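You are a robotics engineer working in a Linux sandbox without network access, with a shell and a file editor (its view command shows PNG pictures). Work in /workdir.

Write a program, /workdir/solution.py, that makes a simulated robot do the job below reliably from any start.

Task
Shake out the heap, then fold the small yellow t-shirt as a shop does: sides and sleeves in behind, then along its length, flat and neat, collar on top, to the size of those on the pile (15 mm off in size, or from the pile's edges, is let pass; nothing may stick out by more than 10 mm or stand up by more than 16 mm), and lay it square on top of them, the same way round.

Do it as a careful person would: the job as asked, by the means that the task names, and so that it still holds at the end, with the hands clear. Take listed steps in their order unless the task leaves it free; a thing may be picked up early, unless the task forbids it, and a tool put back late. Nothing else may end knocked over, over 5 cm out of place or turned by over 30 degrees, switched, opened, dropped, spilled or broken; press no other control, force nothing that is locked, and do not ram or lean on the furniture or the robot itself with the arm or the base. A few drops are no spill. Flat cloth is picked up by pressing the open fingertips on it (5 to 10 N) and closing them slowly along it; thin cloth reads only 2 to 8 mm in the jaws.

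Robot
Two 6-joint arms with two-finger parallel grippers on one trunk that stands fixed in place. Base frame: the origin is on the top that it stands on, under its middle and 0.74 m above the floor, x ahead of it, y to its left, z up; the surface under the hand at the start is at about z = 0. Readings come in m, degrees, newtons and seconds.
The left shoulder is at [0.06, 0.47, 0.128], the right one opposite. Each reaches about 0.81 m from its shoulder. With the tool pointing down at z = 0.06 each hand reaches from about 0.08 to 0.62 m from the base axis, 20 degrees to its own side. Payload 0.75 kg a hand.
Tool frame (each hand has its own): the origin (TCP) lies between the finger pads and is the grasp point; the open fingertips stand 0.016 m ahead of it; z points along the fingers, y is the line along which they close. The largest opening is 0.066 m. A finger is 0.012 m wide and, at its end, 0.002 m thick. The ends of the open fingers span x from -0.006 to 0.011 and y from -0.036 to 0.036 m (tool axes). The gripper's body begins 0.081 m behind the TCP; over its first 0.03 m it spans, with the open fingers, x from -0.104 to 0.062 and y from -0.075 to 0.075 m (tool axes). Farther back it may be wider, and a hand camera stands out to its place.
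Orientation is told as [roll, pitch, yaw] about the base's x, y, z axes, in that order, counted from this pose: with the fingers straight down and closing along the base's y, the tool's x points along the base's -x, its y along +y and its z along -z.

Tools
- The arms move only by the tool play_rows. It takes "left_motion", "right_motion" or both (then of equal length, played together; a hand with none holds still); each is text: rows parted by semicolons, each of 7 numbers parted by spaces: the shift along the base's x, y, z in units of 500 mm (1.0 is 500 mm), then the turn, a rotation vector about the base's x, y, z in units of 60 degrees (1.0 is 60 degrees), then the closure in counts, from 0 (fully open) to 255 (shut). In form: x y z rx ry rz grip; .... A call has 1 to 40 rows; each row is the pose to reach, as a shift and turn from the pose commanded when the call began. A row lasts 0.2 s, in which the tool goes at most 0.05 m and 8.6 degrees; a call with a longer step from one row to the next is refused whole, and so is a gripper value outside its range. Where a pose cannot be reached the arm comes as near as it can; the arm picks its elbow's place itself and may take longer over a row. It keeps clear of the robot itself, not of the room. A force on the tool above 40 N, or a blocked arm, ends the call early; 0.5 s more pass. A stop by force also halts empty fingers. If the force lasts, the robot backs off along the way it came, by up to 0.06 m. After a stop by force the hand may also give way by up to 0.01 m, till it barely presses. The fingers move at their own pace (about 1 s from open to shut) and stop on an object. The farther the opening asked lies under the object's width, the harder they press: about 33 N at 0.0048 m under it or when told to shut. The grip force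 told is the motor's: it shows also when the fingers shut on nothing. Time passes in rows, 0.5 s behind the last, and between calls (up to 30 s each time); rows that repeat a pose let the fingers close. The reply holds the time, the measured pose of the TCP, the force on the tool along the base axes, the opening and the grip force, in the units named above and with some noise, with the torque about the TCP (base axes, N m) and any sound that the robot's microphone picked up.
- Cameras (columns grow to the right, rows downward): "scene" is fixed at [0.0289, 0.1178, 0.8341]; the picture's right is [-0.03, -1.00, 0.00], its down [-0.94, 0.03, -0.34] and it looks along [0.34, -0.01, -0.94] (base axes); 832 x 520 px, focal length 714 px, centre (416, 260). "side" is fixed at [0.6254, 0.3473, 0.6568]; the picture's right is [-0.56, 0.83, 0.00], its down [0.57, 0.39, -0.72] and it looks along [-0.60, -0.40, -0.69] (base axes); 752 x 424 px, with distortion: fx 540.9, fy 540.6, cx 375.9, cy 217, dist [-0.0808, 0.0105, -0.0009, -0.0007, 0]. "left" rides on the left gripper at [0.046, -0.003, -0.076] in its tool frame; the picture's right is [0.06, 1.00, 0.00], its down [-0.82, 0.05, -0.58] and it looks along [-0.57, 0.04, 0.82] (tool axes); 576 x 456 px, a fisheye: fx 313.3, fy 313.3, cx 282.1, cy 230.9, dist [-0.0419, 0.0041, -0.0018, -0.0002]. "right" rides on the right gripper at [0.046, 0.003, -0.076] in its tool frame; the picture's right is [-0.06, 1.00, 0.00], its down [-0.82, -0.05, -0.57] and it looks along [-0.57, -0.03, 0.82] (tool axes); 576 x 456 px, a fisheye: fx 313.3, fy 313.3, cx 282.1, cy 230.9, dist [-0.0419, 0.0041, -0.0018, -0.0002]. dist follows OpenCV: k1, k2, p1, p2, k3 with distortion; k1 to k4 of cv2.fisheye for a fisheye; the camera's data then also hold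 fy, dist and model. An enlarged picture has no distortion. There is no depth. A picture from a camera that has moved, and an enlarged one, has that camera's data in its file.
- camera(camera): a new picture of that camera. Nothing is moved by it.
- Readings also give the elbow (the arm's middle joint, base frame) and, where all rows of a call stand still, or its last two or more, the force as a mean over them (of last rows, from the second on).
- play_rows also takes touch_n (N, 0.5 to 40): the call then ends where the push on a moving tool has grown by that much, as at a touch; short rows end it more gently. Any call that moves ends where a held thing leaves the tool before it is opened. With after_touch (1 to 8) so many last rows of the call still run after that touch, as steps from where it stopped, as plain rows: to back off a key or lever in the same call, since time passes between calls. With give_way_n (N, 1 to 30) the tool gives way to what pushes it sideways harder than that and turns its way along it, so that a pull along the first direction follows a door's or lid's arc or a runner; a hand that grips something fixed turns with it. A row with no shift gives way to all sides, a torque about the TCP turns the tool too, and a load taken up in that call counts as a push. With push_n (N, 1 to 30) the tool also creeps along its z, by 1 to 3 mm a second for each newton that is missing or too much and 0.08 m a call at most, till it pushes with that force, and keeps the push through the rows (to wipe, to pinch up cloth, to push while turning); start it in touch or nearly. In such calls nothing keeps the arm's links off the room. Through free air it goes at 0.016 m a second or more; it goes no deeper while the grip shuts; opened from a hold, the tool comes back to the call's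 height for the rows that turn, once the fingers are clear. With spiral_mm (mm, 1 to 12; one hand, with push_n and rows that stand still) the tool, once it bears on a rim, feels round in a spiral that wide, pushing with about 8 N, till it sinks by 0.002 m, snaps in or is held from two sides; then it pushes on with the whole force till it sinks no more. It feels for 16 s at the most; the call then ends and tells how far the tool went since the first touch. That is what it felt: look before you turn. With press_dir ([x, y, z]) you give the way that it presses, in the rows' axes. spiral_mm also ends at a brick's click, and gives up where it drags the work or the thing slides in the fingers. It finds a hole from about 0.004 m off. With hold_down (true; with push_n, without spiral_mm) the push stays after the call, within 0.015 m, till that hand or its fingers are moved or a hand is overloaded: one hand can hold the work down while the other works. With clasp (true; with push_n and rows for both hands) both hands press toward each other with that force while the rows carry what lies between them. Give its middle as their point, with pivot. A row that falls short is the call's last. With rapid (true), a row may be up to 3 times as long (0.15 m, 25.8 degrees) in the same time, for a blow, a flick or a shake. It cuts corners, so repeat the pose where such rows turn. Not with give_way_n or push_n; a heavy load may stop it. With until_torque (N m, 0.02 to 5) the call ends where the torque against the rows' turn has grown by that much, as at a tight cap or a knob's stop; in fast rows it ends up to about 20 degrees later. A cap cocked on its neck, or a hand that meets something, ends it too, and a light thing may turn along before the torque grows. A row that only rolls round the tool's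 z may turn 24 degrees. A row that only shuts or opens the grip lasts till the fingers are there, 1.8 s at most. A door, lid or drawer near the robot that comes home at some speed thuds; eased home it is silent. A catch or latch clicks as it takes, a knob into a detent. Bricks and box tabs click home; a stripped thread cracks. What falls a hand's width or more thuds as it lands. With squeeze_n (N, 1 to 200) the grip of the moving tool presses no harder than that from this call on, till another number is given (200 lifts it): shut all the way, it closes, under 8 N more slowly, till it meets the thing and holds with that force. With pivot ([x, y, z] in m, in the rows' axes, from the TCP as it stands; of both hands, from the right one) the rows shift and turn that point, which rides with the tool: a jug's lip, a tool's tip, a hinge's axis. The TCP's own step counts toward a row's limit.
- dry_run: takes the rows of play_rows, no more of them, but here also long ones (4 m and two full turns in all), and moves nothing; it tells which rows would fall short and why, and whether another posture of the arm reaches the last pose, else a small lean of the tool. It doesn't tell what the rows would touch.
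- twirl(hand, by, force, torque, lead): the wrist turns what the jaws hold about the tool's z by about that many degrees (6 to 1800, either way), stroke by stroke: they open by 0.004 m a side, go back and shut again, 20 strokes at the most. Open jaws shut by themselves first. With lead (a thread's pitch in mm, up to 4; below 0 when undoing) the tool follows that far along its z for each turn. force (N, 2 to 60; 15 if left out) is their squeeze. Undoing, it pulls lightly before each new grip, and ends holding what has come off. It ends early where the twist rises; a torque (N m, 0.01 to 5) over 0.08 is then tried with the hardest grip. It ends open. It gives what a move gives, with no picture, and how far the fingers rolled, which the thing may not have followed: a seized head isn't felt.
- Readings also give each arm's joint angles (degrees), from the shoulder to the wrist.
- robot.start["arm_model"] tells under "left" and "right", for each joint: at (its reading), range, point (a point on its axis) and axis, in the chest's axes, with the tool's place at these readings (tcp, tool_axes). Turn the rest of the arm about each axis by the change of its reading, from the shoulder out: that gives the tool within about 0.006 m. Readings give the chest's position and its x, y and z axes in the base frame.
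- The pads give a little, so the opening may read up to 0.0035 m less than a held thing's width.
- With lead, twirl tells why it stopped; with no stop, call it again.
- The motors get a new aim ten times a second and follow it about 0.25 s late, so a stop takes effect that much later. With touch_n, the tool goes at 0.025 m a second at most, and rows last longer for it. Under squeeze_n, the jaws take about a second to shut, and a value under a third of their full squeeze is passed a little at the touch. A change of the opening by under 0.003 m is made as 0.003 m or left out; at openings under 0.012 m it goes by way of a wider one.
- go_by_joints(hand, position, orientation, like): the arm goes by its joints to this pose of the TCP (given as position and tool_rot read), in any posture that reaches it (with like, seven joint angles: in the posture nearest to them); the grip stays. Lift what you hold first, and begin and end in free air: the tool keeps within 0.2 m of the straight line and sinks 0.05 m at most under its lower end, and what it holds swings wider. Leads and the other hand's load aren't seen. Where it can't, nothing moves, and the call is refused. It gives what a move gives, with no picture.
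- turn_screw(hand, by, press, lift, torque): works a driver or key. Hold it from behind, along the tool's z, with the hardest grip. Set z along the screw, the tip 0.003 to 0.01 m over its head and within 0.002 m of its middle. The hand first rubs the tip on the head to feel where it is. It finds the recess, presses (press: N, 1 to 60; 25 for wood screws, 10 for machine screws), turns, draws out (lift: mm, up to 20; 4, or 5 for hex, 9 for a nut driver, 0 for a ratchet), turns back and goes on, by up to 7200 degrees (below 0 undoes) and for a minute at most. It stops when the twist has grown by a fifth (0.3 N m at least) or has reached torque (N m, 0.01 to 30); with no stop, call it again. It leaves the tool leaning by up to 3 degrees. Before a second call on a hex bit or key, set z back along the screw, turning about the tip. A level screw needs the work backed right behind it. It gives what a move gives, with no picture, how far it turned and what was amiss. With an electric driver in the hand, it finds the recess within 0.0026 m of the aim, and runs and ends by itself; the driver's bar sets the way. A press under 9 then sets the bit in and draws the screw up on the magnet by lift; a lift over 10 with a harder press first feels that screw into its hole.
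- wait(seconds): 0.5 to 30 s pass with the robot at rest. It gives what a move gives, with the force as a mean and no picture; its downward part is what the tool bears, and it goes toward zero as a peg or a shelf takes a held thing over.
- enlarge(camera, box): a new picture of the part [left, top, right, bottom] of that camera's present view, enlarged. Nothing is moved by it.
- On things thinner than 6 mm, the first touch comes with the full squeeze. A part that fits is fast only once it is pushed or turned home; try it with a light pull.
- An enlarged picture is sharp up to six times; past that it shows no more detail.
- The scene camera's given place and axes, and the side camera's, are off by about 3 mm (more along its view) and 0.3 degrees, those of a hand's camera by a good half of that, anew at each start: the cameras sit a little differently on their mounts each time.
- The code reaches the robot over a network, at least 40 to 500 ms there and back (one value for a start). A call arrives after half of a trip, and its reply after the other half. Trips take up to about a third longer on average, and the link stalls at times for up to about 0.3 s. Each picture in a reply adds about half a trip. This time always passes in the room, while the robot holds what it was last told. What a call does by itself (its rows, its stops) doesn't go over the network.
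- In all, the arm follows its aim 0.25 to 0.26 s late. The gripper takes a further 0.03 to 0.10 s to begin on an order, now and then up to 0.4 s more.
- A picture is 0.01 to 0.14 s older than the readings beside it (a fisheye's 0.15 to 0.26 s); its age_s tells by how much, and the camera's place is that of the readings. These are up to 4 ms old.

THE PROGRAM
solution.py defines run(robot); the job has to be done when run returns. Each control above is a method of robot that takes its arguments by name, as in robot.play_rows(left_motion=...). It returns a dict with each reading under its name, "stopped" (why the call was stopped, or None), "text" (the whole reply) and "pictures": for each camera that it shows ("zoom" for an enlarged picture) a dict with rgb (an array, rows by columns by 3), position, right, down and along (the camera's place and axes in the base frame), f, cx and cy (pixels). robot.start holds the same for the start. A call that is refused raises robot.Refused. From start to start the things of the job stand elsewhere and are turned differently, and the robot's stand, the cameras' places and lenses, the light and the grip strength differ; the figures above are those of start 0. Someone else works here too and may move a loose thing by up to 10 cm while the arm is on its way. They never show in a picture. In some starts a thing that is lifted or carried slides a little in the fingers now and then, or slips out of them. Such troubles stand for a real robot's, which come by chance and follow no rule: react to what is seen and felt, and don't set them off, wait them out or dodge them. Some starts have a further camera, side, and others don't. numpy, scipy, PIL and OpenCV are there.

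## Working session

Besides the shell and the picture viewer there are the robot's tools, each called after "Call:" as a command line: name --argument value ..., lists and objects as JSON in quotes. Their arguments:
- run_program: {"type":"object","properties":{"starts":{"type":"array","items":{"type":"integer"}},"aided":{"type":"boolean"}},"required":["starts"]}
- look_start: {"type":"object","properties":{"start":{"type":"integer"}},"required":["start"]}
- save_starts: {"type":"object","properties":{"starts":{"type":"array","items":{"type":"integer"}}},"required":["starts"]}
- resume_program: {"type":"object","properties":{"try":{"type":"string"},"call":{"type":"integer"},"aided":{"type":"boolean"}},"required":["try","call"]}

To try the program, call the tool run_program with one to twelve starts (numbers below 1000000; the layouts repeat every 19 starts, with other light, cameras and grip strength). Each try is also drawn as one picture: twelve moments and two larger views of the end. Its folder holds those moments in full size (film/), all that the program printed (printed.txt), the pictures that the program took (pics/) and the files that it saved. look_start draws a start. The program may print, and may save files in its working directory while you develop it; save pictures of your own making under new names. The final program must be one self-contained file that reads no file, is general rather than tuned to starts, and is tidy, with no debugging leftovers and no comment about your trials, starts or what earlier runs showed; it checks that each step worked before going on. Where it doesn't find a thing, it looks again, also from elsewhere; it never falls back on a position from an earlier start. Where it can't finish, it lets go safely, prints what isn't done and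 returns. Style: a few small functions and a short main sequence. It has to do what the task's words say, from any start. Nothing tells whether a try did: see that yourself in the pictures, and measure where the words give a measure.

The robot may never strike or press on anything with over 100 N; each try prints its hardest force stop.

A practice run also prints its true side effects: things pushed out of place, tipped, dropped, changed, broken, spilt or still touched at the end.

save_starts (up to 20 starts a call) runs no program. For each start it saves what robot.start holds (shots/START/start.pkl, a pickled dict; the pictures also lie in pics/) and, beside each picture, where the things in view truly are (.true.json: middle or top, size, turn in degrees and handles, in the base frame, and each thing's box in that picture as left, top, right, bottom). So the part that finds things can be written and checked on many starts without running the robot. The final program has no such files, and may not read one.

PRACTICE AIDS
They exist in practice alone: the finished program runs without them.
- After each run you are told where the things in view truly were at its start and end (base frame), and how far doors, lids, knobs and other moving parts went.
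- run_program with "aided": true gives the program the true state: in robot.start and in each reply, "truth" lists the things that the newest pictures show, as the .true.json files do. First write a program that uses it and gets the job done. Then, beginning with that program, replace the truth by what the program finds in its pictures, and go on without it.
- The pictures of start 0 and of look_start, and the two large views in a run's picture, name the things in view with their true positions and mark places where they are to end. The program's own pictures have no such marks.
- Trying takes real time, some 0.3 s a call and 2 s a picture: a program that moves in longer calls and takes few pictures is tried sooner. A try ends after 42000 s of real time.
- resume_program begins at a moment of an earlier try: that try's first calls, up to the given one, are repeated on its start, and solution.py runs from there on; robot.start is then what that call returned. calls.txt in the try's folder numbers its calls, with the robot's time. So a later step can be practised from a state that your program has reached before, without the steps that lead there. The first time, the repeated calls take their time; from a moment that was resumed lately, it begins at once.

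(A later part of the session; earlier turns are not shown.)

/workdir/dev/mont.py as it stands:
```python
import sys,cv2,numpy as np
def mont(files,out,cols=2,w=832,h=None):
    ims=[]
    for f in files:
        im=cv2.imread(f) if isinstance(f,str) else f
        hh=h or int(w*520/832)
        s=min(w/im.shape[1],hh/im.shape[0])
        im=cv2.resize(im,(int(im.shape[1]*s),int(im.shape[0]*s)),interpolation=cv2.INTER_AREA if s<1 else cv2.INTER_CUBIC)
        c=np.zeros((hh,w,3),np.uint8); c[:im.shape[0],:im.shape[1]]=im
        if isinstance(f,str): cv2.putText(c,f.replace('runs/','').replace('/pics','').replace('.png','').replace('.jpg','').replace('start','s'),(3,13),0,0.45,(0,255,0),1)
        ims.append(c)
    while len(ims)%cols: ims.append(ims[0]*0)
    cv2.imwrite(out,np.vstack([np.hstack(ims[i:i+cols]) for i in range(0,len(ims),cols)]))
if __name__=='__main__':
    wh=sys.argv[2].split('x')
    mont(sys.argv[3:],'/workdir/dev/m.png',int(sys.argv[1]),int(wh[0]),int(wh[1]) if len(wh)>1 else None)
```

```bash
cd /workdir; cat dev/job.py
```

```text
CAMERAS = ('scene', 'side', 'left')
FIRST = {}                       # the fixed cameras' pictures before anything is moved


def usable(arms, cameras=CAMERAS):
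    return [c for c in cameras if (not arms.holds(c) if c in HANDS else c in arms.robot.start['pictures'])]


def look(arms, camera, about=None, width=None):
    """A picture, enlarged to a width round the place if one is given; a hand goes there for it and comes back."""
    if camera in HANDS:
        back, view = arms.spot[camera], spot((max(0.24, about[0] - 0.1), np.clip(about[1], 0.05, 0.48)), 0.27, 0)
        arms.move({camera: [raised(back, 0.2), view, view]}, gap=JAWS)
    picture = arms.robot.camera(camera=camera)['pictures'][camera]
    if width:
        size = np.array(picture['rgb'].shape[1::-1])
        half = size * min(0.5, width / 2 * picture['f'] / dist(about, picture['position']) / size[0])
        uv = np.clip(project(picture, about), half, size - half)
        picture = arms.robot.enlarge(camera=camera, box=[int(v) for v in (*(uv - half), *(uv + half))])['pictures']['zoom']
    if camera in HANDS:
        arms.move({camera: [raised(back, 0.2), back]})
    return picture


def see(arms, colour, z, cameras=CAMERAS, about=(0.38, 0.08)):
    """The patch of that colour, whose edges lie at height z; further cameras fill in what the first one misses."""
    mask, blind = np.zeros(GRID.shape[:2], bool), True
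    for camera in usable(arms, cameras):
        picture = look(arms, camera, about)
        plan, first = plan_view(picture, z), plan_view(FIRST.get(camera, picture), z)
        in_view = ndimage.binary_erosion(ndimage.binary_fill_holes(plan.any(-1)), iterations=3, border_value=1)
        mask = mask | blind & in_view & colour(plan, first)
        if mask.any():
            blind, about = blind & ~in_view, GRID[mask].mean(0)
            if not (blind & ndimage.binary_dilation(mask, iterations=2)).any():
                break
    mask = largest(mask, mask)
    if not mask.any():
        raise Mishap(f'nothing {colour.__name__} is in sight')
    return Patch(mask)


def edges(patch, frame, aheads):
    """Where the patch's left and right edges lie within the frame, at places along it."""
    ahead, left = within(frame, patch.outline).T
    return np.array([[end(left[abs(ahead - a) < 0.003], initial=0) for a in aheads] for end in (np.max, np.min)])


def bounds(patch, facing):
    """The frame and the size of the rectangle round the patch that is parallel to its middle line."""
    frame = np.array([*patch.middle, facing])
    for _ in range(2):
        along = np.linspace(-0.35, 0.3, 20) * np.ptp(within(frame, patch.outline)[:, 0])
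        frame[2] += np.degrees(np.polyfit(along, edges(patch, frame, along).mean(0), 1)[0])
    seen = within(frame, patch.outline)
    return shifted(frame, *(seen.max(0) + seen.min(0)) / 2), np.ptp(seen, axis=0)


def neckline(picture, frame, z, step=0.0005):
    """How clearly a seam curves as deep below the shirt's far end as the collar's does in front; None where it can't be seen."""
    plan = plan_view(picture, z, placed(frame, np.dstack(np.mgrid[0.03:-0.12:-step, 0.09:-0.09:-step])))
    cloth = yellowness(plan, 2) > 0.25
    edge = np.argmax(largest(cloth, cloth).any(1))
    if not 10 < edge < 130 or not plan[edge - 10, 180].any() or cloth[edge + 80:edge + 160, 100:260].mean() < 0.98:
        return None
    dark = ndimage.gaussian_filter(np.log(plan[edge:edge + 170, 70:290, 1] + 10.0), (1.3, 3), order=(2, 0))
    depth, middle, radius, across = np.mgrid[0.053:0.079:step, -0.028:0.028:29j, 0.035:0.06:4j, -0.026:0.026:27j]
    seams = ndimage.map_coordinates(dark, [(depth - across ** 2 / (2 * radius)) / step, (0.055 - middle - across) / step], order=1)
    return np.percentile(seams, 30, axis=-1).max() / np.median(abs(dark[80:]))


def collar_on_top(arms, frame, z):
    """Whether the front of the collar shows, with no cloth beyond it; the frame lies at the collar's top."""
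    for camera in usable(arms):
        clearness = neckline(look(arms, camera, [*placed(frame, (-0.05, 0)), z], 0.3), frame, z)
        note('collar', camera, str(clearness)[:5])  # DBG
        if clearness is not None:
            return clearness > 3
    raise Mishap('the collar is not in sight')


# ---------------------------------------------------------------- shaking out

FLAT = np.array([0.515, 0.045, 0])         # where both hands reach both fold lines
LANE = np.array([(0.15, -0.08), (0.6, 0.22)])


def draw_out(arms, over, lane):
    """Lift the shirt with the left hand, shake it and trail it along a lane."""
    h = 'left'
    high, dip, first = spot((0.27, 0.03), 0.58, -60), spot((0.27, 0.03), 0.48, -60), spot(lane[0], 0.48, -60)
    arms.move({h: [spot(over, 0.25, -60), high]})
    arms.move({h: [dip, high, dip, high, high]}, 0.14, rapid=True)
    arms.move({h: [raised(first, 0.5), first, first, spot((0.1, 0.9) @ lane, 0.06, -60), spot(lane[1], 0.02, -60)]},
              [0.04, 0.04, 0.04, 0.028, 0.014])
    if not arms.holds(h):
        raise Mishap('the cloth slipped from the fingers')


def trail(arms, shirt, xy):
    """Draw the shirt out from one point until it lies long; gives the end still held and the loose end."""
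    h = 'left'
    for tries_left in 2, 1, 0:
        inward = GRID[(dist(GRID, shirt.nearest(xy)) < 0.05) & (shirt.field < 0)].mean(0)
        pinch(arms, {h: spot(xy, 0, near_angle(heading(inward - xy) + 90, arms.azimuth(h, xy), 180))}, middle=shirt.middle)
        draw_out(arms, (xy + shirt.middle) / 2, LANE)
        shirt = see(arms, yellow, 0.004)
        xy = shirt.tip(dist(shirt.outline, LANE[1]))
        note('rope', dist(xy, LANE[1]))  # DBG
        if dist(xy, LANE[1]) > 0.33:
            return shirt, LANE[1], xy
        let_go(arms, [h], 0.045)
        arms.move({h: [spot(LANE[1], 0.13, -60)]})
    raise Mishap('the heap stays bunched')


def spread(arms, shirt, left, right):
    """Take the shirt by two points, shake it out between the hands and lay it down away from the robot."""
    yaw = {h: 0 if arms.holds(h) else -90 * SIDE[h] for h in HANDS}
    def hold(span):
        return {h: spot((0, SIDE[h] * span / 2), 0, yaw[h]) for h in HANDS}
    start, above = np.array([*(left + right) / 2, near_angle(heading(left - right) - 90, 0)]), np.array([0.3, 0.06, 0])
    pinch(arms, {h: w for h, w in posed(hold(dist(left, right)), start).items() if not arms.holds(h)}, middle=shirt.middle)
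    carry(arms, hold(min(dist(left, right), 0.415)), [((start + above) / 2, 0.2)], 0.045)
    wide = hold(min(dist(left, right) + 0.03, 0.415))
    carry(arms, wide, [(above, 0.44)], 0.045)
    carry(arms, wide, [(above, 0.38, (0.07, 0)), (above, 0.45)] * 2 + [(above, 0.44)], 0.14, rapid=True)
    carry(arms, wide, [(above, z, (-0.15, 0)) for z in (0.4, 0.36, 0.33)] + [(above, 0.012, (0.24, 0))], [0.035] * 3 + [0.03])
    let_go(arms)
    park(arms)


def lift_hem(arms, frame, corners, z):
    """Raise the hem so that the collar falls out, and draw the shirt back to the folding place."""
    def hold(inward):
        return {h: spot(corners[h] - (0, inward * SIDE[h]), 0, 0) for h in HANDS}
    bunched = np.clip((0.249 - dist(*corners.values())) / 2, 0, 0.012)
    lifted = hold(0.016 - bunched)
    pinch(arms, posed(hold(0.004), frame), 0.038, frame[:2])
    carry(arms, lifted, [(FLAT, 0.16, (0.21, 0)), (FLAT, 0.27, (0.28, 0)), (FLAT, 0.32, (0.37, 0)), (FLAT, z, (0.36, 0))])
    carry(arms, lifted, [(FLAT, 0.2, (0.18, 0)), (FLAT, 0.05, (0.05, 0), (15, 0)), (FLAT, 0.004, (0, 0), (15, 0))], [0.04, 0.04, 0.025])
    let_go(arms, gap=0.044)
    carry(arms, hold(-bunched), [(FLAT, 0.012, (-0.004, 0), (10, 0))], 0.01)
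    park(arms)


def turn_over(arms, shirt, frame):
    """Swing the shirt a quarter turn by its sleeves, and spread it again with the hands changed over."""
    hold = {h: spot((-0.088, 0.158 * SIDE[h]), 0, -45 * SIDE[h]) for h in HANDS}
    swung = np.array([0.35, 0.01, -90])
    pinch(arms, posed(hold, frame), 0.038, shirt.middle)
    carry(arms, hold, [(frame, 0.15), (np.array([0.42, 0.08, -30]), 0.33), (swung, 0.33, (-0.05, 0)), (swung, 0.27, (-0.05, 0)),
                       (swung, 0.012, (0.088, 0))], [0.04, 0.04, 0.04, 0.03, 0.03])
    let_go(arms)
    park(arms)
    shirt = see(arms, yellow, 0.004)
    spread(arms, shirt, *(shirt.tip(-dist(shirt.outline, placed(swung, (0.05, -0.35 * SIDE[h])))) for h in HANDS))


def lies_flat(shirt, frame, match, body, square):
    across = within(frame, shirt.outline)[:, 1]
    return (match['collar'] > 0.55 and match['collar'] + match['shoulders'] > 1.3 and min(square.values()) > 0.8
            and close_to(frame, body, 0.022, 5) and min(across.max(), -across.min()) > 0.16)


def loose_end(arms, shirt, turn):
    """A point that stands out from the heap; from turn to turn it is sought on other sides."""
    side, reach = [(-150, 0.6), (-150, 0.6), (-130, 0.69), (-150, 0.6), (-60, 0.66)][turn % 5]
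    far = np.maximum(0, dist(shirt.outline, arms.shoulder['left'][:2]) - reach)
    core = shirt.outline.mean(0) - 0.1 * toward(side) * (shirt.area > 0.04)
    return shirt.tip(dist(shirt.outline, core) - 3 * far, 0.013)


def free_hem(shirt, body, square, just_spread):
    """The hem's corners within the body's frame, if they lie free toward the robot."""
    seen = within(body, shirt.outline)
    hem = {h: seen[np.argmax(seen @ [-1, SIDE[h]] - (seen[:, 0] > -0.3))] + (0.018, -0.018 * SIDE[h]) for h in HANDS}
    opened = shirt.area > 0.095 or just_spread and 0.21 < dist(*hem.values()) < 0.28
    return abs(body[2]) < 35 and shirt.area > 0.066 and min(square.values()) > (0.5 if opened else 0.72) and hem


def free_cuffs(arms, shirt, frame, match):
    """The sleeves' ends, if the collar lies free toward the robot and both are within reach."""
    cuffs = [shirt.tip(shirt.outline @ toward(frame[2] - 75 * SIDE[h])) for h in HANDS]
    return (match['collar'] + match['shoulders'] > 1.4 and abs(frame[2]) > 105 and shirt.area > 0.055
            and dist(*cuffs) > 0.31 and all(arms.radius(h, xy) < 0.65 for h, xy in zip(HANDS, cuffs)) and cuffs)


def shake_out(arms):
    """Work until the shirt lies flat, front up, in the folding place; gives its shape and frame."""
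    lifts, trails, last = 0, 0, None
    for _ in range(36):
        shirt = see(arms, yellow, 0.004)
        (frame, match), (body, square) = SHIRT.fit(shirt), BODY.fit(shirt, range(-24, 25, 4))
        note('fit', frame, list(match.values()), body, list(square.values()), shirt.area)  # DBG
        flat = lies_flat(shirt, frame, match, body, square) and close_to(frame, FLAT, 0.045, 8)
        if flat and collar_on_top(arms, frame, 0.005):
            return shirt, frame
        hem, cuffs = free_hem(shirt, body, square, last == 'cuffs'), free_cuffs(arms, shirt, frame, match)
        try:
            if flat and last != 'mishap':
                lifts, last = 0, 'cuffs'
                turn_over(arms, shirt, frame)
            elif hem and lifts < 3 and last != 'mishap':
                lifts, last = lifts + 1, 'hem'
                lift_hem(arms, body, hem, (0.32, 0.38, 0.35)[lifts - 1])
            elif cuffs and last != 'mishap':
                lifts, last = 0, 'cuffs'
                spread(arms, shirt, *cuffs)
            else:
                lifts, trails, last = 0, trails + 1, 'trail'
                spread(arms, *trail(arms, shirt, loose_end(arms, shirt, trails - 1)))
        except Mishap as trouble:
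            print(f'Taking a new hold: {trouble}.')
            clear_hands(arms)
            last = None if last == 'trail' else 'mishap'
    raise Mishap('the shirt would not lie flat')


# ---------------------------------------------------------------- folding

UPPER_HALF = 0.194                         # from the top of the collar to the fold across
PILE_SIZE, PILE_TOP = np.array([0.199, 0.18]), 0.041


def fold_line(ahead):
    """How far from the shirt's middle the sides are folded; less toward the hem, so that it hides under the shoulders."""
    return 0.0775 + 0.04 * ahead


def pair(half, left, right, ahead=0):
    """A hold from both sides, the fingers leaning inward by so many degrees."""
    return {'left': spot((ahead, half), 0, -90, (0, -left)), 'right': spot((ahead, -half), 0, 90, (0, right))}


def pat(arms, holds, frame, z, gap):
    """Press the creases down with the open fingertips, in each of the holds."""
    stations = [posed(holds[0], frame, z + 0.11)] + [posed(hold, frame, z + up) for hold in holds for up in (0.055, 0.018, 0, 0, 0.055)]
    arms.move({h: [station[h] for station in stations] for h in holds[0]}, 0.048, gap)


def fold_side(arms, shirt, frame, goal, s):
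    """Lift the shirt along a fold line, so that the side and sleeve hang, and lay it down over them."""
    line = np.arange(-0.45, 0.03, 0.001)
    line = line[shirt.off(placed(frame, np.c_[line, s * fold_line(line)])) < 0]
    if len(line) < 320:
        raise Mishap('the shirt has not stayed flat')
    def hold(stretch):
        ends = line[-1] - 0.024 + stretch, line[0] + 0.02 - stretch
        return {h: spot((a, s * fold_line(a)), 0, 0) for h, a in zip(HANDS[::s], ends)}
    def station(where, z, inward, tilt=0):
        return where, z, (0, -s * inward), (0, -s * tilt)
    pinch(arms, posed(hold(0), frame), 0.036, placed(frame, (-0.2, s * 0.075)), evenly=True)
    carry(arms, hold(0.004), [station(frame, 0.08, 0.055), station(goal, 0.16, 0.12)], 0.03)
    carry(arms, hold(0.004), [station(goal, 0.16, 0.152)] * 3, 0.03, trim=1)
    carry(arms, hold(0.004), [station(goal, 0.132, 0.126), station(goal, 0.05, 0.057, 15), station(goal, 0.016, 0.013, 28)], 0.02)
    let_go(arms, gap=0.02)
    carry(arms, hold(0.004), [station(goal, 0.06, -0.009, 25)], 0.018)
    park(arms)
    return see(arms, yellow, 0.008)


def fold_sides(arms, shirt, frame):
    """Fold both sides and sleeves in behind; gives the strip that is left."""
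    goal, along = np.array([FLAT[0], -0.004, 0]), np.linspace(-0.35, -0.06, 30)
    shirt = fold_side(arms, shirt, frame, goal, -1)
    middle = edges(shirt, goal, along)[1] + fold_line(along)
    slope, offset = np.polyfit(along, middle, 1)
    frame = shifted(goal, 0, offset) + (0, 0, np.degrees(slope))
    note('edge', frame, np.ptp(middle - slope * along))  # DBG
    if np.ptp(middle - slope * along) > 0.022 or not close_to(frame, goal, 0.045, 10):
        raise Mishap('the first side is not folded straight')
    shirt = fold_side(arms, shirt, frame, frame, 1)
    strip, size = bounds(shirt, 0)
    widths = np.ptp(edges(shirt, strip, along + size[0] / 2), axis=0)
    note('strip', strip, size, widths.min(), widths.mean(), widths.max()); profile(shirt, strip, (0.15, 0.08, 0, -0.08, -0.17))  # DBG
    if abs(widths - 0.146).max() > 0.022 or size[0] < 0.365 or size[1] > 0.176:
        raise Mishap('the sides are not folded in evenly')
    return shirt


def collar_offset(shirt, strip):
    """How far to the left of the strip's middle the collar lies."""
    shifts, collar = np.mgrid[0.17:0.22:0.002, -0.05:0.05:0.002].reshape(2, -1).T, SHIRT.parts['collar']
    points = placed(strip, collar[abs(collar[:, 1]) < 0.062] + shifts[:, None])
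    return shifts[np.argmin(np.minimum(abs(shirt.off(points)), 0.006).mean(1)), 1]


def make_strip(arms, bias):
    """Shake out, fold the sides in and pat them; bias shifts the fold lines and is corrected by where the collar ends."""
    for _ in range(5):
        shirt, frame = shake_out(arms)
        try:
            shirt = fold_sides(arms, shirt, shifted(frame, 0, bias))
            strip, size = bounds(shirt, 0)
            lopsided = collar_offset(shirt, strip) - 0.004
            bias += 0.5 * lopsided
            note('lopsided', lopsided)  # DBG
            if abs(lopsided) > 0.029:
                raise Mishap('the collar is not in the middle')
            places = np.array([0.125, 0.045, -0.035, -0.11, -0.162])
            widths = np.ptp(edges(shirt, strip, places), axis=0).clip(0.12)
            pat(arms, [pair(width / 2 - 0.016, 31, 33, a) for a, width in zip(places, widths)], strip, 0.002, 0.043)
            return strip, bias
        except Mishap as trouble:
            print(f'Shaking out again: {trouble}.')
            clear_hands(arms)
    raise Mishap('the sides would not fold in evenly')


def sight_fingers(arms, strip):
    """Rest the fingertips on the shirt; gives how far from their readings the camera sees them."""
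    hold, around, seen = pair(0.036, 47, 47), np.dstack(np.mgrid[-0.05:0.05:0.00025, -0.05:0.05:0.00025]), []
    touch_down(arms, posed(hold, strip), JAWS, True)
    picture = look(arms, 'scene', [*strip[:2], 0], 0.3)
    for h in HANDS:
        middle, rot = arms.fingertips(h)
        tips = (middle + rot.apply([(0.003, s * (JAWS / 2 + 0.001), 0) for s in (1, -1)]))[:, :2]
        tint = yellowness(plan_view(picture, 0.006, tips[np.argmin(dist(tips, picture['position'][:2]))] + around), 2)
        dark = tint < 0.62 * np.percentile(tint, 80)
        pointed = ndimage.gaussian_filter(1.0 - dark, 24) * largest(dark, dark) * (abs(around) < (0.03, 0.02)).all(-1)
        if pointed.max() > 0.71:
            seen.append(around.reshape(-1, 2)[pointed.argmax()])
        note('sighted', h, around.reshape(-1, 2)[pointed.argmax()], pointed.max()); cv2.imwrite(f'tip{arms.robot.n:03d}{h}.png', (dark * 100 + pointed * 150)[::-1, ::-1].astype('u1'))  # DBG
    carry(arms, hold, [(strip, 0.06)], 0.02)
    park(arms)
    return 0.85 * np.mean(seen or [(0, 0)], axis=0)


def lay_down(arms, hold, frame):
    """Draw the hanging halves back over the pile's far edge, so that they land together, the hem half underneath."""
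    def station(ahead, z, tilt=0):
        return frame, PILE_TOP + z, (ahead, 0), (tilt, 0)
    for stations in [(0.11, 0.23), (0.143, 0.21)], [(0.145, 0.172), (0.115, 0.16)], [(0.06, 0.138)], [(-0.006, 0.097, 5)]:
        carry(arms, hold, [station(*numbers) for numbers in stations], 0.022, trim=1)
    carry(arms, hold, [station(-0.05, 0.05, 12), station(-0.07, 0.022, 20)], 0.022, trim=0.6)


def misplaced(arms, pile):
    """How far the collar half, seen past the hands, lies off its place on the pile."""
    seen = within(pile, see(arms, yellow, 0.058, CAMERAS[:2]).outline)
    seen = seen[seen[:, 0] > 0.02]
    if len(seen) == 0 or not 0.13 < np.ptp(seen[:, 1]) < 0.23:
        return np.zeros(2), 0
    note('misplaced', seen[:, 0].max(), seen[:, 1].min(), seen[:, 1].max())  # DBG
    return np.array([0.75 * (seen[:, 0].max() - 0.105), (seen[:, 1].max() + seen[:, 1].min()) / 2 + 0.001]), np.ptp(seen[:, 1])


def fold_onto(arms, shirt, pile, sighted):
    """Hang the strip from its middle, lay it on the pile and pat it flat."""
    def hold(half):
        return {h: w + spot((0.0025 * SIDE[h], 0) - sighted, 0, 0) for h, w in pair(half, 36, 47).items()}
    strip, size = bounds(shirt, 0)
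    note('strip1', strip, size); profile(shirt, strip, np.array([0.35, 0.15, -0.1, -0.35]) * size[0])  # DBG
    if size[0] < 0.365 or size[1] > 0.195 or abs(strip[2]) > 20:
        raise Mishap('the folded sides have come undone')
    crease = shifted(strip, size[0] / 2 - UPPER_HALF, edges(shirt, strip, (-0.035, 0, 0.035)).mean())
    pinch(arms, posed(hold(0.019), crease), 0.056, evenly=True)
    depth = {h: arms.fingertips(h)[0][2] - 0.007 for h in HANDS}
    carry(arms, hold(0.017), [(crease, 0.06), (crease, 0.285)], 0.03)
    aim, tried = shifted(pile, 0.002, 0.004) + (0, 0, 1), {}
    for half in 0.017, 0.02, 0.024, None:
        held = {h: raised(w, depth[h]) for h, w in hold(half or min(tried, key=tried.get)).items()}
        lay_down(arms, held, aim)
        off, width = misplaced(arms, pile)
        if half is None:
            break
        tried[half] = abs(width - 0.174)
        carry(arms, held, [(aim, PILE_TOP + 0.06, (-0.04, 0), (12, 0)), (aim, PILE_TOP + 0.19, (0.07, 0))], 0.025, trim=1)
        aim = shifted(aim, *-off.clip(-0.02, 0.02))
    let_go(arms, gap=0.024)
    carry(arms, hold(0.035), [(aim, PILE_TOP + 0.07, (-0.095, 0), (15, 0))], 0.015, trim=1)
    carry(arms, pair(0.12, 0, 0), [(aim, PILE_TOP + 0.14, (-0.07, 0))])
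    park(arms)
    places = [(a, b) for a in (-0.053, 0.038) for b in (0, -0.03, 0.03, 0.059, -0.059)] + [(0.015, 0)]
    pat(arms, [{'left': spot(place, 0, -90)} for place in places], pile, PILE_TOP + 0.008, 0.048)
    park(arms, ['left'])


def check_fold(arms, shirt, pile):
    """Measure the folded shirt against the pile under it."""
    frame, size = bounds(shirt, pile[2])
    seen = within(pile, shirt.outline)
    overhang = np.array([seen.max(0), -seen.min(0)]) - PILE_SIZE / 2
    sticks_out = Patch(shirt.field < -0.015).off(shirt.outline).max() - 0.015
    print(f'Folded to {size[0] * 1000:.0f} x {size[1] * 1000:.0f} mm, up to {abs(overhang).max() * 1000:.0f} mm off the edges of the pile.')
    note('check', size - PILE_SIZE, overhang, sticks_out, frame[2] - pile[2])  # DBG
    if max(*abs(size - PILE_SIZE), -overhang.min()) > 0.013 or max(overhang.max(), sticks_out) > 0.01 or abs(frame[2] - pile[2]) > 8:
        raise Mishap('the folded shirt does not match the pile')
    if not collar_on_top(arms, shifted(pile, PILE_SIZE[0] / 2, 0), 0.055):
        raise Mishap('the collar does not lie neatly on top')


def take_off(arms, pile):
    """Take a badly laid shirt away from the pile and put it down beside it."""
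    for _ in range(4):
        shirt = see(arms, yellow, 0.03)
        if shirt.off(pile[None, :2])[0] > 0.085:
            return
        xy, z = placed(pile, (0.045, -0.045)), PILE_TOP + 0.004
        if shirt.off(xy[None])[0] > -0.01:
            xy = shirt.tip(dist(shirt.outline, pile[:2]))
            z = z * (abs(within(pile, xy)) < PILE_SIZE / 2 + 0.02).all()
        with suppress(Mishap):
            pinch(arms, {'left': spot(xy, z, -60)}, middle=shirt.middle)
            draw_out(arms, xy, np.array([(0.15, -0.07), (0.5, -0.04)]))
        clear_hands(arms)


# ---------------------------------------------------------------- the pile

def find_pile(arms, colour, about=(0.36, 0.42, 0)):
    """The pile's frame, by the outline of its top shirt, seen with the fixed cameras or else with the left hand's."""
    h, facing = 'left', round(about[2])
    aside = spot((0.11, 0.18), 0.1, -70) if about[1] > 0.26 else PARK[h]
    arms.move({h: [raised(arms.spot[h], 0.17), raised(aside, 0.17), aside, aside]}, gap=JAWS)
    for cameras in CAMERAS, [h], [h]:
        try:
            patch = see(arms, colour, 0.03 if colour is green else 0.05, cameras, about)
        except Mishap:
            continue
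        frame, match = FOLDED.fit(patch, range(facing - 56, facing + 57, 4))
        note('pile', cameras[0], frame, list(match.values()), patch.area)  # DBG
        if patch.area > 0.025 and np.mean(list(match.values())) > (0.7 if colour is green else 0.5):
            return frame
        about = patch.middle
    raise Mishap('the pile is not to be found')


def slide_pile(arms, pile, goal, colour=green):
    """Slide the pile by pressing lightly on its top."""
    h = 'left'
    for slack in 0.02, 0.03, 0.036, 0.036:
        on = spot(pile, PILE_TOP + (0.003 if colour is green else 0.012), -40)
        arms.move({h: [raised(arms.spot[h], 0.15), raised(on, 0.13), raised(on, on[2] + 0.02), on]}, [0.048, 0.048, 0.045, 0.01], JAWS)
        with suppress(Mishap):
            arms.move({h: [on] * 6 + [spot(goal, on[2], on[3] + goal[2] - pile[2])] * 2}, 0.014, push_n=11)
        park(arms, [h])
        pile = find_pile(arms, colour, goal)
        if close_to(pile, goal, slack, 12):
            return pile
    raise Mishap('the pile would not slide')


def push_pile(arms, pile, goal, way):
    """Push the pile along an arc by its lowest shirt; way is the side pushed toward, in degrees from the collar."""
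    def behind(frame, back):
        facing = frame[2] + way
        return spot(frame[:2] - back * toward(facing), 0.012, frame[2] - way, 32 * toward(facing))
    h, half = 'left', 0.085 if way else 0.094
    bend = (pile + goal) / 2
    bend[:2] = pile[:2] + dist(pile[:2], goal[:2]) / 2 * toward(pile[2] + way)
    arc = [behind((1 - t) ** 2 * pile + 2 * t * (1 - t) * bend + t * t * goal, half) for t in np.linspace(0, 1, 5)]
    start, off = behind(pile, half + 0.035), raised(behind(goal, half + 0.035), 0.025)
    try:
        arms.move({h: [raised(arms.spot[h], 0.17), raised(start, 0.17), raised(start, 0.04), start]}, [0.048] * 3 + [0.015], JAWS)
        arms.move({h: arc + [arc[-1], off, raised(off, 0.17)]}, [0.012] + [0.018] * 6 + [0.045])
    except Mishap:
        arms.move({h: [arms.spot[h] + spot(-0.03 * toward(pile[2] + way), 0.015, 0)]}, 0.015)


def return_pile(arms, pile, home):
    """Push the pile back to its place from the side, which leaves the top shirt untouched."""
    stalls = 0
    for _ in range(8):
        turn = np.clip(2 * heading(home - pile) - 180 - pile[2], home[2] - 8, home[2] + 8) - pile[2]
        ahead, left = within(pile + (0, 0, turn / 2), home[:2])
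        note('return', pile, home, turn, ahead, left)  # DBG
        if dist(pile[:2], home[:2]) < 0.025 or max(ahead, left) < 0.02 or stalls > 1:
            break
        if pile[1] < 0.22:
            goal, way = np.array([pile[0] + 0.01, 0.265, pile[2] + 8]), 90
        elif ahead > min(0.03, left):
            goal, way = shifted(pile, ahead, 0), 0
        else:
            goal, way = np.array([*home[:2], pile[2] + np.clip(turn - 5, -220 * left, 220 * left)]), 90
        push_pile(arms, pile, goal, way)
        before, pile = pile, find_pile(arms, yellow, goal)
        stalls += close_to(pile, before, 0.008, 5)
    if not close_to(pile, home, 0.036, 22):
        slide_pile(arms, pile, home, yellow)


# ---------------------------------------------------------------- the job

def fold_shirt(arms):
    home, bias = None, -0.003
    for tries_left in reversed(range(7)):
        strip, bias = make_strip(arms, bias)
        sighted = sight_fingers(arms, strip)
        pile = find_pile(arms, green)
        home = pile if home is None else home
        pile = slide_pile(arms, pile, np.array([0.29, strip[1] + 0.186, -15]))
        try:
            fold_onto(arms, see(arms, yellow, 0.008), pile, sighted)
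            check_fold(arms, see(arms, yellow, 0.052), pile)
            break
        except Mishap as trouble:
            clear_hands(arms)
            if not tries_left:
                return_pile(arms, pile, home)
                raise
            print(f'Beginning again: {trouble}.')
            take_off(arms, pile)
            slide_pile(arms, find_pile(arms, green, pile), home)
            park(arms, ['left'])
    return_pile(arms, pile, home)


def run(robot):
    arms = Arms(robot)
    robot.arms = arms  # DBG
    try:
        for h in HANDS:
            arms.jump(h, PARK[h])
        FIRST.update({camera: look(arms, camera) for camera in usable(arms, CAMERAS[:2])})
        try:
            fold_shirt(arms)
        finally:
            clear_hands(arms)
        print('The shirt lies folded on the pile.')
    except (Mishap, robot.Refused) as trouble:
        print(f'Not done: {trouble}.')
```

```bash
cd /workdir; cat dev/dbg.py; cat dev/v10.py; cat dev/ed.py; cat dev/q22.py
```

```text
# ================================================================ DEBUG
import builtins, os, time, traceback
T0 = time.time()
try: START = int(os.getcwd().split('start')[-1].split('_')[0])
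except ValueError: START = int(os.environ.get('START', 0))
def print(*a):
    with open('log.txt', 'a') as f: builtins.print(*a, file=f)
def note(*a):
    print('  ', *[x if isinstance(x, str) else str(np.round(x, 3).tolist()).replace(', ', ',') for x in a])
TRUTH = {}
class Spy:
    def __init__(s, robot):
        s.r, s.start, s.Refused, s.arms, s.n, s.shots, s.last = robot, robot.start, robot.Refused, None, 0, 0, None
        s.note(s.start)
        if 'arm_model' not in s.start or 'left_position' not in s.start:
            s.start = dict(robot.wait(seconds=0.5), arm_model={h: {'point': [0, [0.06, 0.47 * SIDE[h], 0]]} for h in HANDS})
            s.start['pictures'] = {c: robot.camera(camera=c)['pictures'][c] for c in ('scene', 'side')}
    def note(s, r):
        for t in r.get('truth') or []:
            if 'yellow t-shirt' in t['name']: TRUTH['shirt'] = t
            if 'folded green' in t['name']: TRUTH['pile'] = t
            if 'folded orange' in t['name']: TRUTH['under'] = t
    def __getattr__(s, name):
        def call(**k):
            r = s.last = getattr(s.r, name)(**k); s.n += 1; s.note(r)
            if name in ('play_rows', 'go_by_joints'):
                tag = '/'.join(f.name for f in traceback.extract_stack()[-6:-1] if f.name not in ('call', 'play', 'move', 'run', 'main', 'carry', '<module>', '_run_code'))
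                hs = [h for h in HANDS if h + '_motion' in k or k.get('hand') == h]
                extra = [l for l in r['text'].split('\n') if not l.startswith(('left_', 'right_', 'chest', 'time_s', 'stops so far', 'hardest press')) and 'joints allow' not in l]
                print(f"#{s.n} {r['time_s']:.1f}s/{time.time()-T0:.0f} {tag}", *[f"| {h[0]} {np.round(s.arms.spot[h][:3] * 1000).astype(int).tolist()} e{np.round(1000 * (r[h + '_position'] - s.arms.pose[h][0])).astype(int).tolist()} F{np.round(r[h + '_ft_force']).astype(int).tolist()} w{r[h + '_grip_width'] * 1000:.1f}".replace(', ', ',') for h in hs], *(['!!'] if any(extra) else []), *extra)
            return r
        return call
_see, _look, PICS = see, look, []
def look(arms, camera, about=None, width=None):
    p = _look(arms, camera, about, width); PICS.append((camera, p)); return p
def see(arms, colour, z, cameras=CAMERAS, about=(0.38, 0.08)):
    if arms.reading['time_s'] > CAP and traceback.extract_stack()[-2].name == 'shake_out': raise TimeoutError
    try:
        P = None; PICS.clear()
        P = _see(arms, colour, z, cameras, about)
        return P
    finally:
        s = arms.robot; im = 0; t = TRUTH.get('shirt')
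        for c, p in PICS[::-1]:
            v = plan_view(p, z)[:, :, ::-1]; im = np.where(v.any(-1, keepdims=True), v, im).astype('u1')
        im = np.ascontiguousarray(im)
        if t and colour is yellow:
            note('truth', t['own_corners'], 'neck', t['neck'], 'open', t['lies_open'], 'top', t['top_z'])
            for p, col in zip(t['own_corners'] + [t['neck']], [(0, 0, 255), (255, 0, 255), (255, 0, 0), (255, 255, 0), (0, 255, 0)]):
                cv2.circle(im, tuple(int(v) for v in to_map(p[:2])), 7, col, 2)
        if z > 0.02 and 'pile' in TRUTH:
            p = np.array([*TRUTH['pile']['centre'][:2], TRUTH['pile']['yaw'] + 90])
            note('truepile', p, 'under', within(p, TRUTH['under']['centre'][:2]) if 'under' in TRUTH else '', *(['BOX', within(p, np.array(t['corners'])[:, :2]), 'top', t['top_z']] if colour is yellow and t else []))
        if P is not None:
            for p in P.outline[::12]: cv2.circle(im, tuple(int(v) for v in to_map(p)), 1, (255, 255, 255), -1)
            np.save(f'out{s.shots:02d}.npy', P.outline.astype('f4'))
        x0 = 0 if P is not None and P.middle[1] > 0.27 else 260
        im = im[30:630, x0:x0 + 620].copy(); cv2.putText(im, f'{s.n} ' + traceback.extract_stack()[-2].name, (5, 590), 0, 1.3, (0, 0, 255), 3)
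        print(f'   top{s.shots:02d} (call {s.n})', *[c for c, p in PICS])
        cv2.imwrite(f'top{s.shots:02d}.jpg', im); s.shots += 1
def snap(arms, *cams):
    for c in cams:
        try:
            if c == 'side':
                p = np.mean([arms.spot[h][:3] for h in HANDS if arms.gap[h] == 0] or [[0.31, 0.2, 0.1]], 0) * [1, 1, 0.55]
                if 'side' not in TRUTH: TRUTH['side'] = arms.robot.camera(camera=c)['pictures'][c]
                size = np.array(TRUTH['side']['rgb'].shape[1::-1])
                uv = np.clip(project(TRUTH['side'], p), [150, 94], size - [150, 94])
                r = arms.robot.enlarge(camera=c, box=[int(v) for v in (*(uv - [150, 94]), *(uv + [150, 94]))])['pictures']['zoom']
            else:
                r = arms.robot.camera(camera=c)['pictures'][c]
            cv2.imwrite(f'snap{arms.robot.n:03d}.jpg', r['rgb'][:, :, ::-1])
        except (arms.robot.Refused, KeyError): pass
import pickle
def touch_pictures(arms, spots):
    return
    if dist(spots['left'][:2], spots['right'][:2]) > 0.1: return
    mid = (spots['left'][:2] + spots['right'][:2]) / 2
    out = {'reading': {k: v for k, v in arms.reading.items() if k not in ('pictures', 'truth')}, 'spots': spots}
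    for c in usable(arms, CAMERAS[:2]): out[c] = _look(arms, c, mid, 0.3)
    for h in HANDS: out[h] = arms.robot.camera(camera=h)['pictures'][h]
    for c in ('scene', 'side', *HANDS):
        out[c] = dict(out[c]); cv2.imwrite(f'touch{arms.robot.n:03d}_{c}.jpg', out[c].pop('rgb')[:, :, ::-1], [cv2.IMWRITE_JPEG_QUALITY, 97])
    pickle.dump(out, open(f'touch{arms.robot.n:03d}.pkl', 'wb'))
def true_face_up(frame):
    c = np.array(TRUTH['shirt']['own_corners'])[:, :2]
    return within(frame, c[3])[1] > within(frame, c[2])[1]
def profile(patch, frame, aheads):
    q = within(frame, patch.outline); t = TRUTH.get('shirt')
    edges = [[f(q[abs(q[:, 0] - a) < 0.004, 1], initial=0) for f in (np.max, np.min)] for a in aheads]
    note('profile', edges, *(['neck', within(frame, t['neck'][:2]), 'own', within(frame, np.array(t['own_corners'])[:, :2])] if t else []))
def zooms(arms, pile):
    for c in usable(arms, CAMERAS[:2]):
        p = _look(arms, c, [*pile[:2], 0.05], 0.42)
        cv2.imwrite(f'pack_{c}{arms.robot.n:03d}.jpg', p['rgb'][:, :, ::-1])
_collar = collar_on_top
def collar_on_top(arms, frame, z):
    r = _collar(arms, frame, z)
    if z < 0.02: note('FACE', str('shirt' in TRUTH and true_face_up(frame)), frame, 'said', str(r))
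    return r
_check_fold, CHECKS = check_fold, []
def check_fold(arms, packet, pile):
    q = within(pile, packet.outline); CHECKS.append(1)
    note('packet', *bounds(packet, 0), q.min(0), q.max(0), pile); profile(packet, pile, (0.06, 0, -0.07))
    zooms(SPY[0].arms, pile)
    late = SPY[0].arms.reading['time_s'] > LIMIT
    try: _check_fold(arms, packet, pile)
    except Mishap as e:
        note('CHECK FAILED', str(e))
        if not late: raise
    if FORCE and len(CHECKS) == 1 and not late: raise Mishap('forced')
_run, SPY = run, []
def run(robot):
    SPY.append(Spy(robot)); note('VARIANT', VARIANT)
    try: _run(SPY[0])
    except TimeoutError: return note('CAPPED')
    except Exception: print(traceback.format_exc()); raise
    if 'pile' in TRUTH:
        arms = SPY[0].arms; arms.move({'left': [spot((0.11, 0.18), 0.17, -70), spot((0.11, 0.18), 0.1, -70)]})
        packet = see(arms, yellow, 0.052); pile = np.array([*TRUTH['pile']['centre'][:2], TRUTH['pile']['yaw'] + 90]); q = within(pile, packet.outline)
        note('final', *bounds(packet, pile[2]), q.min(0), q.max(0), pile); profile(packet, pile, (0.06, 0, -0.07)); zooms(arms, pile)

LIMIT, CAP, ALL_FACES, FORCE = 0, 300, False, False
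VARIANT = [0]
def sub(path,pairs):
    s=open(path).read()
    for p in pairs:
        if len(p)==3:
            i=s.index(p[0]); j=s.index(p[1],i) if p[1] else len(s); s=s[:i]+p[2]+s[j:]
        else:
            assert s.count(p[0])==1,(s.count(p[0]),p[0]); s=s.replace(*p)
    open(path,'w').write(s)
import sys,glob,re,json,numpy as np
num=lambda d:int(d.split('start')[1].split('_')[0])
def arrs(l): return [np.array(json.loads(x)) for x in re.findall(r'\[[-\d.,\[\]e]+\]',l)]
r=lambda v:str(np.round(np.array(v,float)*1000).astype(int).tolist()).replace(', ',',')
for d in sorted(glob.glob(f'runs/{sys.argv[1]}_start*'),key=num):
    if len(sys.argv)>2 and str(num(d)) not in sys.argv[2].split(','): continue
    L=open(d+'/log.txt').read().split('\n'); t=0; seq=''; top=''
    print('==',num(d),[l for l in L if 'VARIANT' in l][0].split()[-1])
    def out(*a):
        global seq
        print(f'  {t:.0f}s {top}',seq,*a); seq=''
    for i,l in enumerate(L):
        if l.startswith('#'): t=float(l.split()[1].split('s')[0])
        if l.startswith('   top'): top=l.split()[0][3:]
        if l.startswith('   fit'):
            nxt=next((x for x in L[i+1:] if x.startswith('#') and 'pinch' in x),'')
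            seq+='H' if 'lift_hem' in nxt else 'T' if 'trail' in nxt else 'C' if 'spread' in nxt else ''
        if l.startswith('   FACE'): w=l.split(); out('FACE',w[1],*w[4:])
        if l.startswith('   edge'): edge=l.split()[-1]
        if l.startswith('   strip '):
            p=arrs(L[i+1]); out('strip',edge,r(arrs(l)[1]),r(l.split()[-3:]),'w',r(p[0][:,0]-p[0][:,1]),*(['neck',r(p[1][1]),'own',r(p[2][:,1])] if len(p)>1 else []))
        if l.startswith('   packet'):
            a=arrs(l);p=arrs(L[i+1]); tp=[x for x in L[:i] if x.startswith('   truepile')]
            out(l.split()[0],r(a[1]),'lo',r(a[2]),'hi',r(a[3]),'w',r(p[0][:,0]-p[0][:,1]),*(['neck',r(p[1]),'hem',r(p[2][:2]),'top',tp[-1].split()[-1]] if tp else []))
        if 'CHECK FAILED' in l: print('       FAILED',l.split()[3])
        if l.startswith('   misplaced'): seq+=r(l.split()[1:])
        if l and l[0] not in '# ' and not l.startswith(('Folded to','The shirt lies','Beginning again: the folded shirt')) or 'CAPPED' in l: out(l[:90])
```

```bash
cd /workdir; sed -n 66,76p dev/core.py; cat dev/q39.py; cat dev/q30.py; cat dev/q41.py; grep -h "   check" runs/0{27,28,29,30}_start*/log.txt
```

```text
def spot(xy, z, yaw, tilt=(0, 0)):
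    """A waypoint: the fingertips' place, the yaw, and the way the fingers lean (degrees along x, y)."""
    return np.array([xy[0], xy[1], z, yaw, tilt[0], tilt[1]], float)


def tilted(tilt):
    return Rot.from_rotvec(np.asarray(tilt) @ [[0, -1, 0], [1, 0, 0]], degrees=True)


class Arms:
from q30 import *
import pickle,os
R=[]
for run,s,pile,P,pics,own,neck,top in packets(sys.argv[1:]):
    fr,size=S.bounds(P,pile[2])
    c=S.neckline(pics[0],S.shifted(pile,.0995,0),.055)
    R.append((top,run,s,size,c,pile,P.outline,pics,own,neck))
pickle.dump(R,open('/tmp/packets.pkl','wb'))
for x in sorted(R,key=lambda x:x[0]): print(x[0],x[1],x[2],r(x[3]),str(x[4])[:4],end=' | ')
from q28 import *
from mont import mont
from scipy import ndimage
def pic(f):
    c=json.load(open(f[:-4]+'.json')); c['rgb']=cv2.imread(f)[:,:,::-1].copy()
    for k in('position','right','down','along'): c[k]=np.array(c[k])
    return c
def packets(runs):
  for run in runs:
   for d in sorted(glob.glob(f'runs/{run}_start*'),key=num):
    L=open(d+'/log.txt').read().split('\n')
    for i,l in enumerate(L):
        if l.startswith('   truth'): own,neck=arrs(l)[:2]; top=float(l.split()[-1])
        if l.startswith('   top'): f=d+f'/out{l.split()[0][3:]}.npy'; n=int(l.split('call ')[1].split(')')[0])
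        if l.startswith('   packet '):
            z=[x for x in sorted(glob.glob(d+'/pics/*_zoom.png')) if int(x.split('/')[-1][:3])>n]
            j=[x for x in sorted(glob.glob(d+'/pack_scene*.jpg')) if int(x[-7:-4])>n][0]; sm=lambda f:cv2.resize(cv2.imread(f),(40,25),interpolation=cv2.INTER_AREA)*1.
            z=z[np.argmin([abs(sm(x)-sm(j)).mean() for x in z]):]
            yield run,num(d),arrs(l)[-1],patch(np.load(f)),[pic(x) for x in z[:2]],own,neck,top
if __name__=='__main__':
  ims=[]
  for run,s,pile,P,pics,own,neck,top in packets(sys.argv[1:]):
    step=.0005; q=within(pile,P.outline); far=q[:,0].max()
    plan=S.plan_view(pics[0],0.055,placed(pile,np.dstack(np.mgrid[0.01:-0.23:-step,0.12:-0.12:-step])+(far,0)))
    dark=ndimage.gaussian_filter(np.log(plan[20:,:,1]+10.),(1.3,3),order=(2,0))
    depth,middle,radius,across=np.mgrid[0.035:0.11:step,-0.036:0.036:25j,0.035:0.06:4j,-0.026:0.026:27j]
    seams=ndimage.map_coordinates(dark,[(depth-across**2/(2*radius))/step,(0.12-middle-across)/step],order=1)
    c=np.percentile(seams,30,axis=-1).max(2)/np.median(abs(dark[60:220,100:300])); p=c.max(1)
    pk=[k for k in range(1,len(p)-1) if p[k]==p[max(0,k-5):k+6].max() and p[k]>1.3]
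    print(run,s,'far-neck',r(far-within(pile,neck[:2])[0]),'hem-neck',r(within(pile,own[:2,:2])[:,0]-within(pile,neck[:2])[0]),[(round(35+k/2),round(p[k],1).item()) for k in pk],top)
    im=(plan[:,:,::-1]*(170/np.median(plan[200:300,150:250,0]))).clip(0,255).astype('u1').copy(); cv2.putText(im,f'{run} {s}',(60,400),0,1.2,(255,0,0),2); ims.append(im)
  mont(ims,'dev/m.png',7,280,280)
from q28 import *
for run in sys.argv[1:]:
  A=[]
  for d in sorted(glob.glob(f'runs/{run}_start*'),key=num):
    L=open(d+'/log.txt').read().split('\n'); g=[]
    for i,l in enumerate(L):
        if l.startswith('   truth'): own,neck=arrs(l)[:2]
        if l.startswith('   top'): f=d+f'/out{l.split()[0][3:]}.npy'
        if 'fold_side/pinch/shut' in l: g+=re.findall(r' w([\d.]+)',l)
        def meas():
            P=patch(np.load(f)); fr=arrs(l)[0]; o=within(fr,own[:,:2]); n=within(fr,neck[:2]); e=S.edges(P,fr,[n[0]-.04,n[0]-.185,n[0]-.345])
            return o,n,e
        if l.startswith('   edge'):
            o,n,e=meas(); a=[n[1]-e[1,0],o[1,1]-e[1,2],e[0,2]-e[1,2]]
        if l.startswith('   strip '):
            o,n,e=meas(); v=[a[0],n[1]-e[1,0],e[0,0]-n[1],a[1],o[1,1]-e[1,2],e[0,2]-o[0,1],a[2],*np.ptp(e,axis=0)]; A.append(v)
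            if run==sys.argv[-1]: print(run,num(d),'neckR1,R2,L',r(v[:3]),'flapR1,R2,L',r(v[3:6]),'hemw1',r(v[6]),'w',r(v[7:]),*g)
            g=[]
  print(run,'mean',r(np.mean(A,0)),'sd',r(np.std(A,0)))
   check [0.008,0.006] [[-0.003,0.004],[0.016,0.003]] 0.003 -7.439
   check [0.009,0.011] [[0.001,0.009],[0.008,0.002]] 0.003 -0.929
   check [0.007,0.005] [[-0.002,0.005],[0.018,-0.002]] 0.004 -8.035
   check [0.008,0.002] [[0.004,0.005],[0.006,-0.001]] 0.004 5.478
   check [0.001,0.018] [[-0.002,0.009],[0.009,0.009]] 0.006 -3.084
   check [0.004,0.023] [[0.003,0.011],[0.01,0.011]] 0.004 8.143
   check [0.011,0.022] [[0.003,0.01],[0.008,0.012]] 0.003 -0.478
   check [0.009,0.01] [[0.0,0.008],[0.01,0.002]] 0.005 -0.362
   check [0.009,-0.008] [[-0.004,-0.005],[0.016,-0.004]] 0.005 -4.926
   check [0.004,0.012] [[-0.005,0.005],[0.01,0.007]] 0.004 -1.274
   check [0.007,0.042] [[0.001,0.023],[0.009,0.02]] 0.01 -2.601
   check [0.007,-0.002] [[-0.006,-0.002],[0.013,0.001]] 0.004 -0.19
   check [0.005,-0.017] [[0.003,-0.01],[0.004,-0.008]] 0.004 2.158
   check [0.006,-0.031] [[0.008,-0.011],[0.004,-0.01]] 0.005 -5.583
   check [0.007,0.001] [[0.007,0.002],[0.0,-0.001]] 0.004 -0.168
   check [0.008,-0.017] [[0.008,-0.009],[0.0,-0.008]] 0.004 0.433
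   check [0.004,0.018] [[0.009,0.005],[-0.002,0.013]] 0.004 -3.523
   check [0.011,-0.006] [[0.01,-0.009],[0.01,-0.001]] 0.007 9.002
   check [0.011,0.021] [[0.005,0.012],[0.009,0.008]] 0.004 2.378
   check [0.007,0.006] [[0.007,0.001],[0.005,0.007]] 0.005 4.578
   check [0.01,-0.005] [[0.007,-0.0],[0.007,-0.006]] 0.004 -5.966
   check [0.007,-0.001] [[-0.0,0.002],[0.008,-0.003]] 0.004 1.144
   check [0.007,-0.027] [[-0.012,-0.014],[0.012,-0.001]] 0.007 -8.505
   check [0.006,-0.014] [[0.0,-0.008],[0.007,-0.007]] 0.004 -1.335
   check [0.01,-0.009] [[0.003,-0.009],[0.009,-0.002]] 0.008 4.095
   check [0.007,-0.004] [[0.001,-0.003],[0.009,-0.001]] 0.003 -2.589
   check [0.006,0.023] [[0.009,0.008],[0.004,0.014]] 0.003 6.7
   check [0.008,0.015] [[0.007,0.006],[0.001,0.009]] 0.004 0.782
   check [0.01,0.005] [[0.003,0.007],[0.008,-0.002]] 0.005 -0.733
   check [0.013,0.018] [[0.002,0.015],[0.009,0.004]] 0.006 0.97
   check [0.007,0.014] [[0.006,0.012],[0.001,0.002]] 0.003 0.112
   check [0.008,0.005] [[0.001,0.007],[0.008,-0.002]] 0.005 -0.873
   check [0.021,0.039] [[0.001,0.031],[0.01,0.017]] 0.006 -16.064
   check [0.012,-0.014] [[0.004,-0.002],[0.008,-0.011]] 0.005 2.21
   check [0.003,0.036] [[0.007,0.02],[-0.002,0.014]] 0.009 1.86
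   check [0.009,0.01] [[0.011,0.009],[0.01,0.009]] 0.003 12.311
   check [0.012,0.03] [[0.005,0.018],[0.009,0.013]] 0.003 1.774
   check [0.007,-0.0] [[0.001,0.007],[0.009,-0.001]] 0.003 6.974
   check [0.011,0.006] [[0.003,0.007],[0.01,-0.001]] 0.004 -1.203
   check [0.008,0.018] [[0.009,0.01],[-0.001,0.008]] 0.003 -0.575
   check [0.013,0.014] [[0.003,0.008],[0.009,0.013]] 0.004 -12.722
```

```bash
cd /workdir; python3 dev/q30.py 029 030 | tail -3
```

```text
030 6506 far-neck 13 hem-neck [-4,-13] [(72, 5.4)] 0.07
030 6640 far-neck 15 hem-neck [8,3] [(36, 1.8), (68, 8.3)] 0.067
030 6782 far-neck 10 hem-neck [-19,-16] [(60, 2.2), (73, 9.4)] 0.077
```

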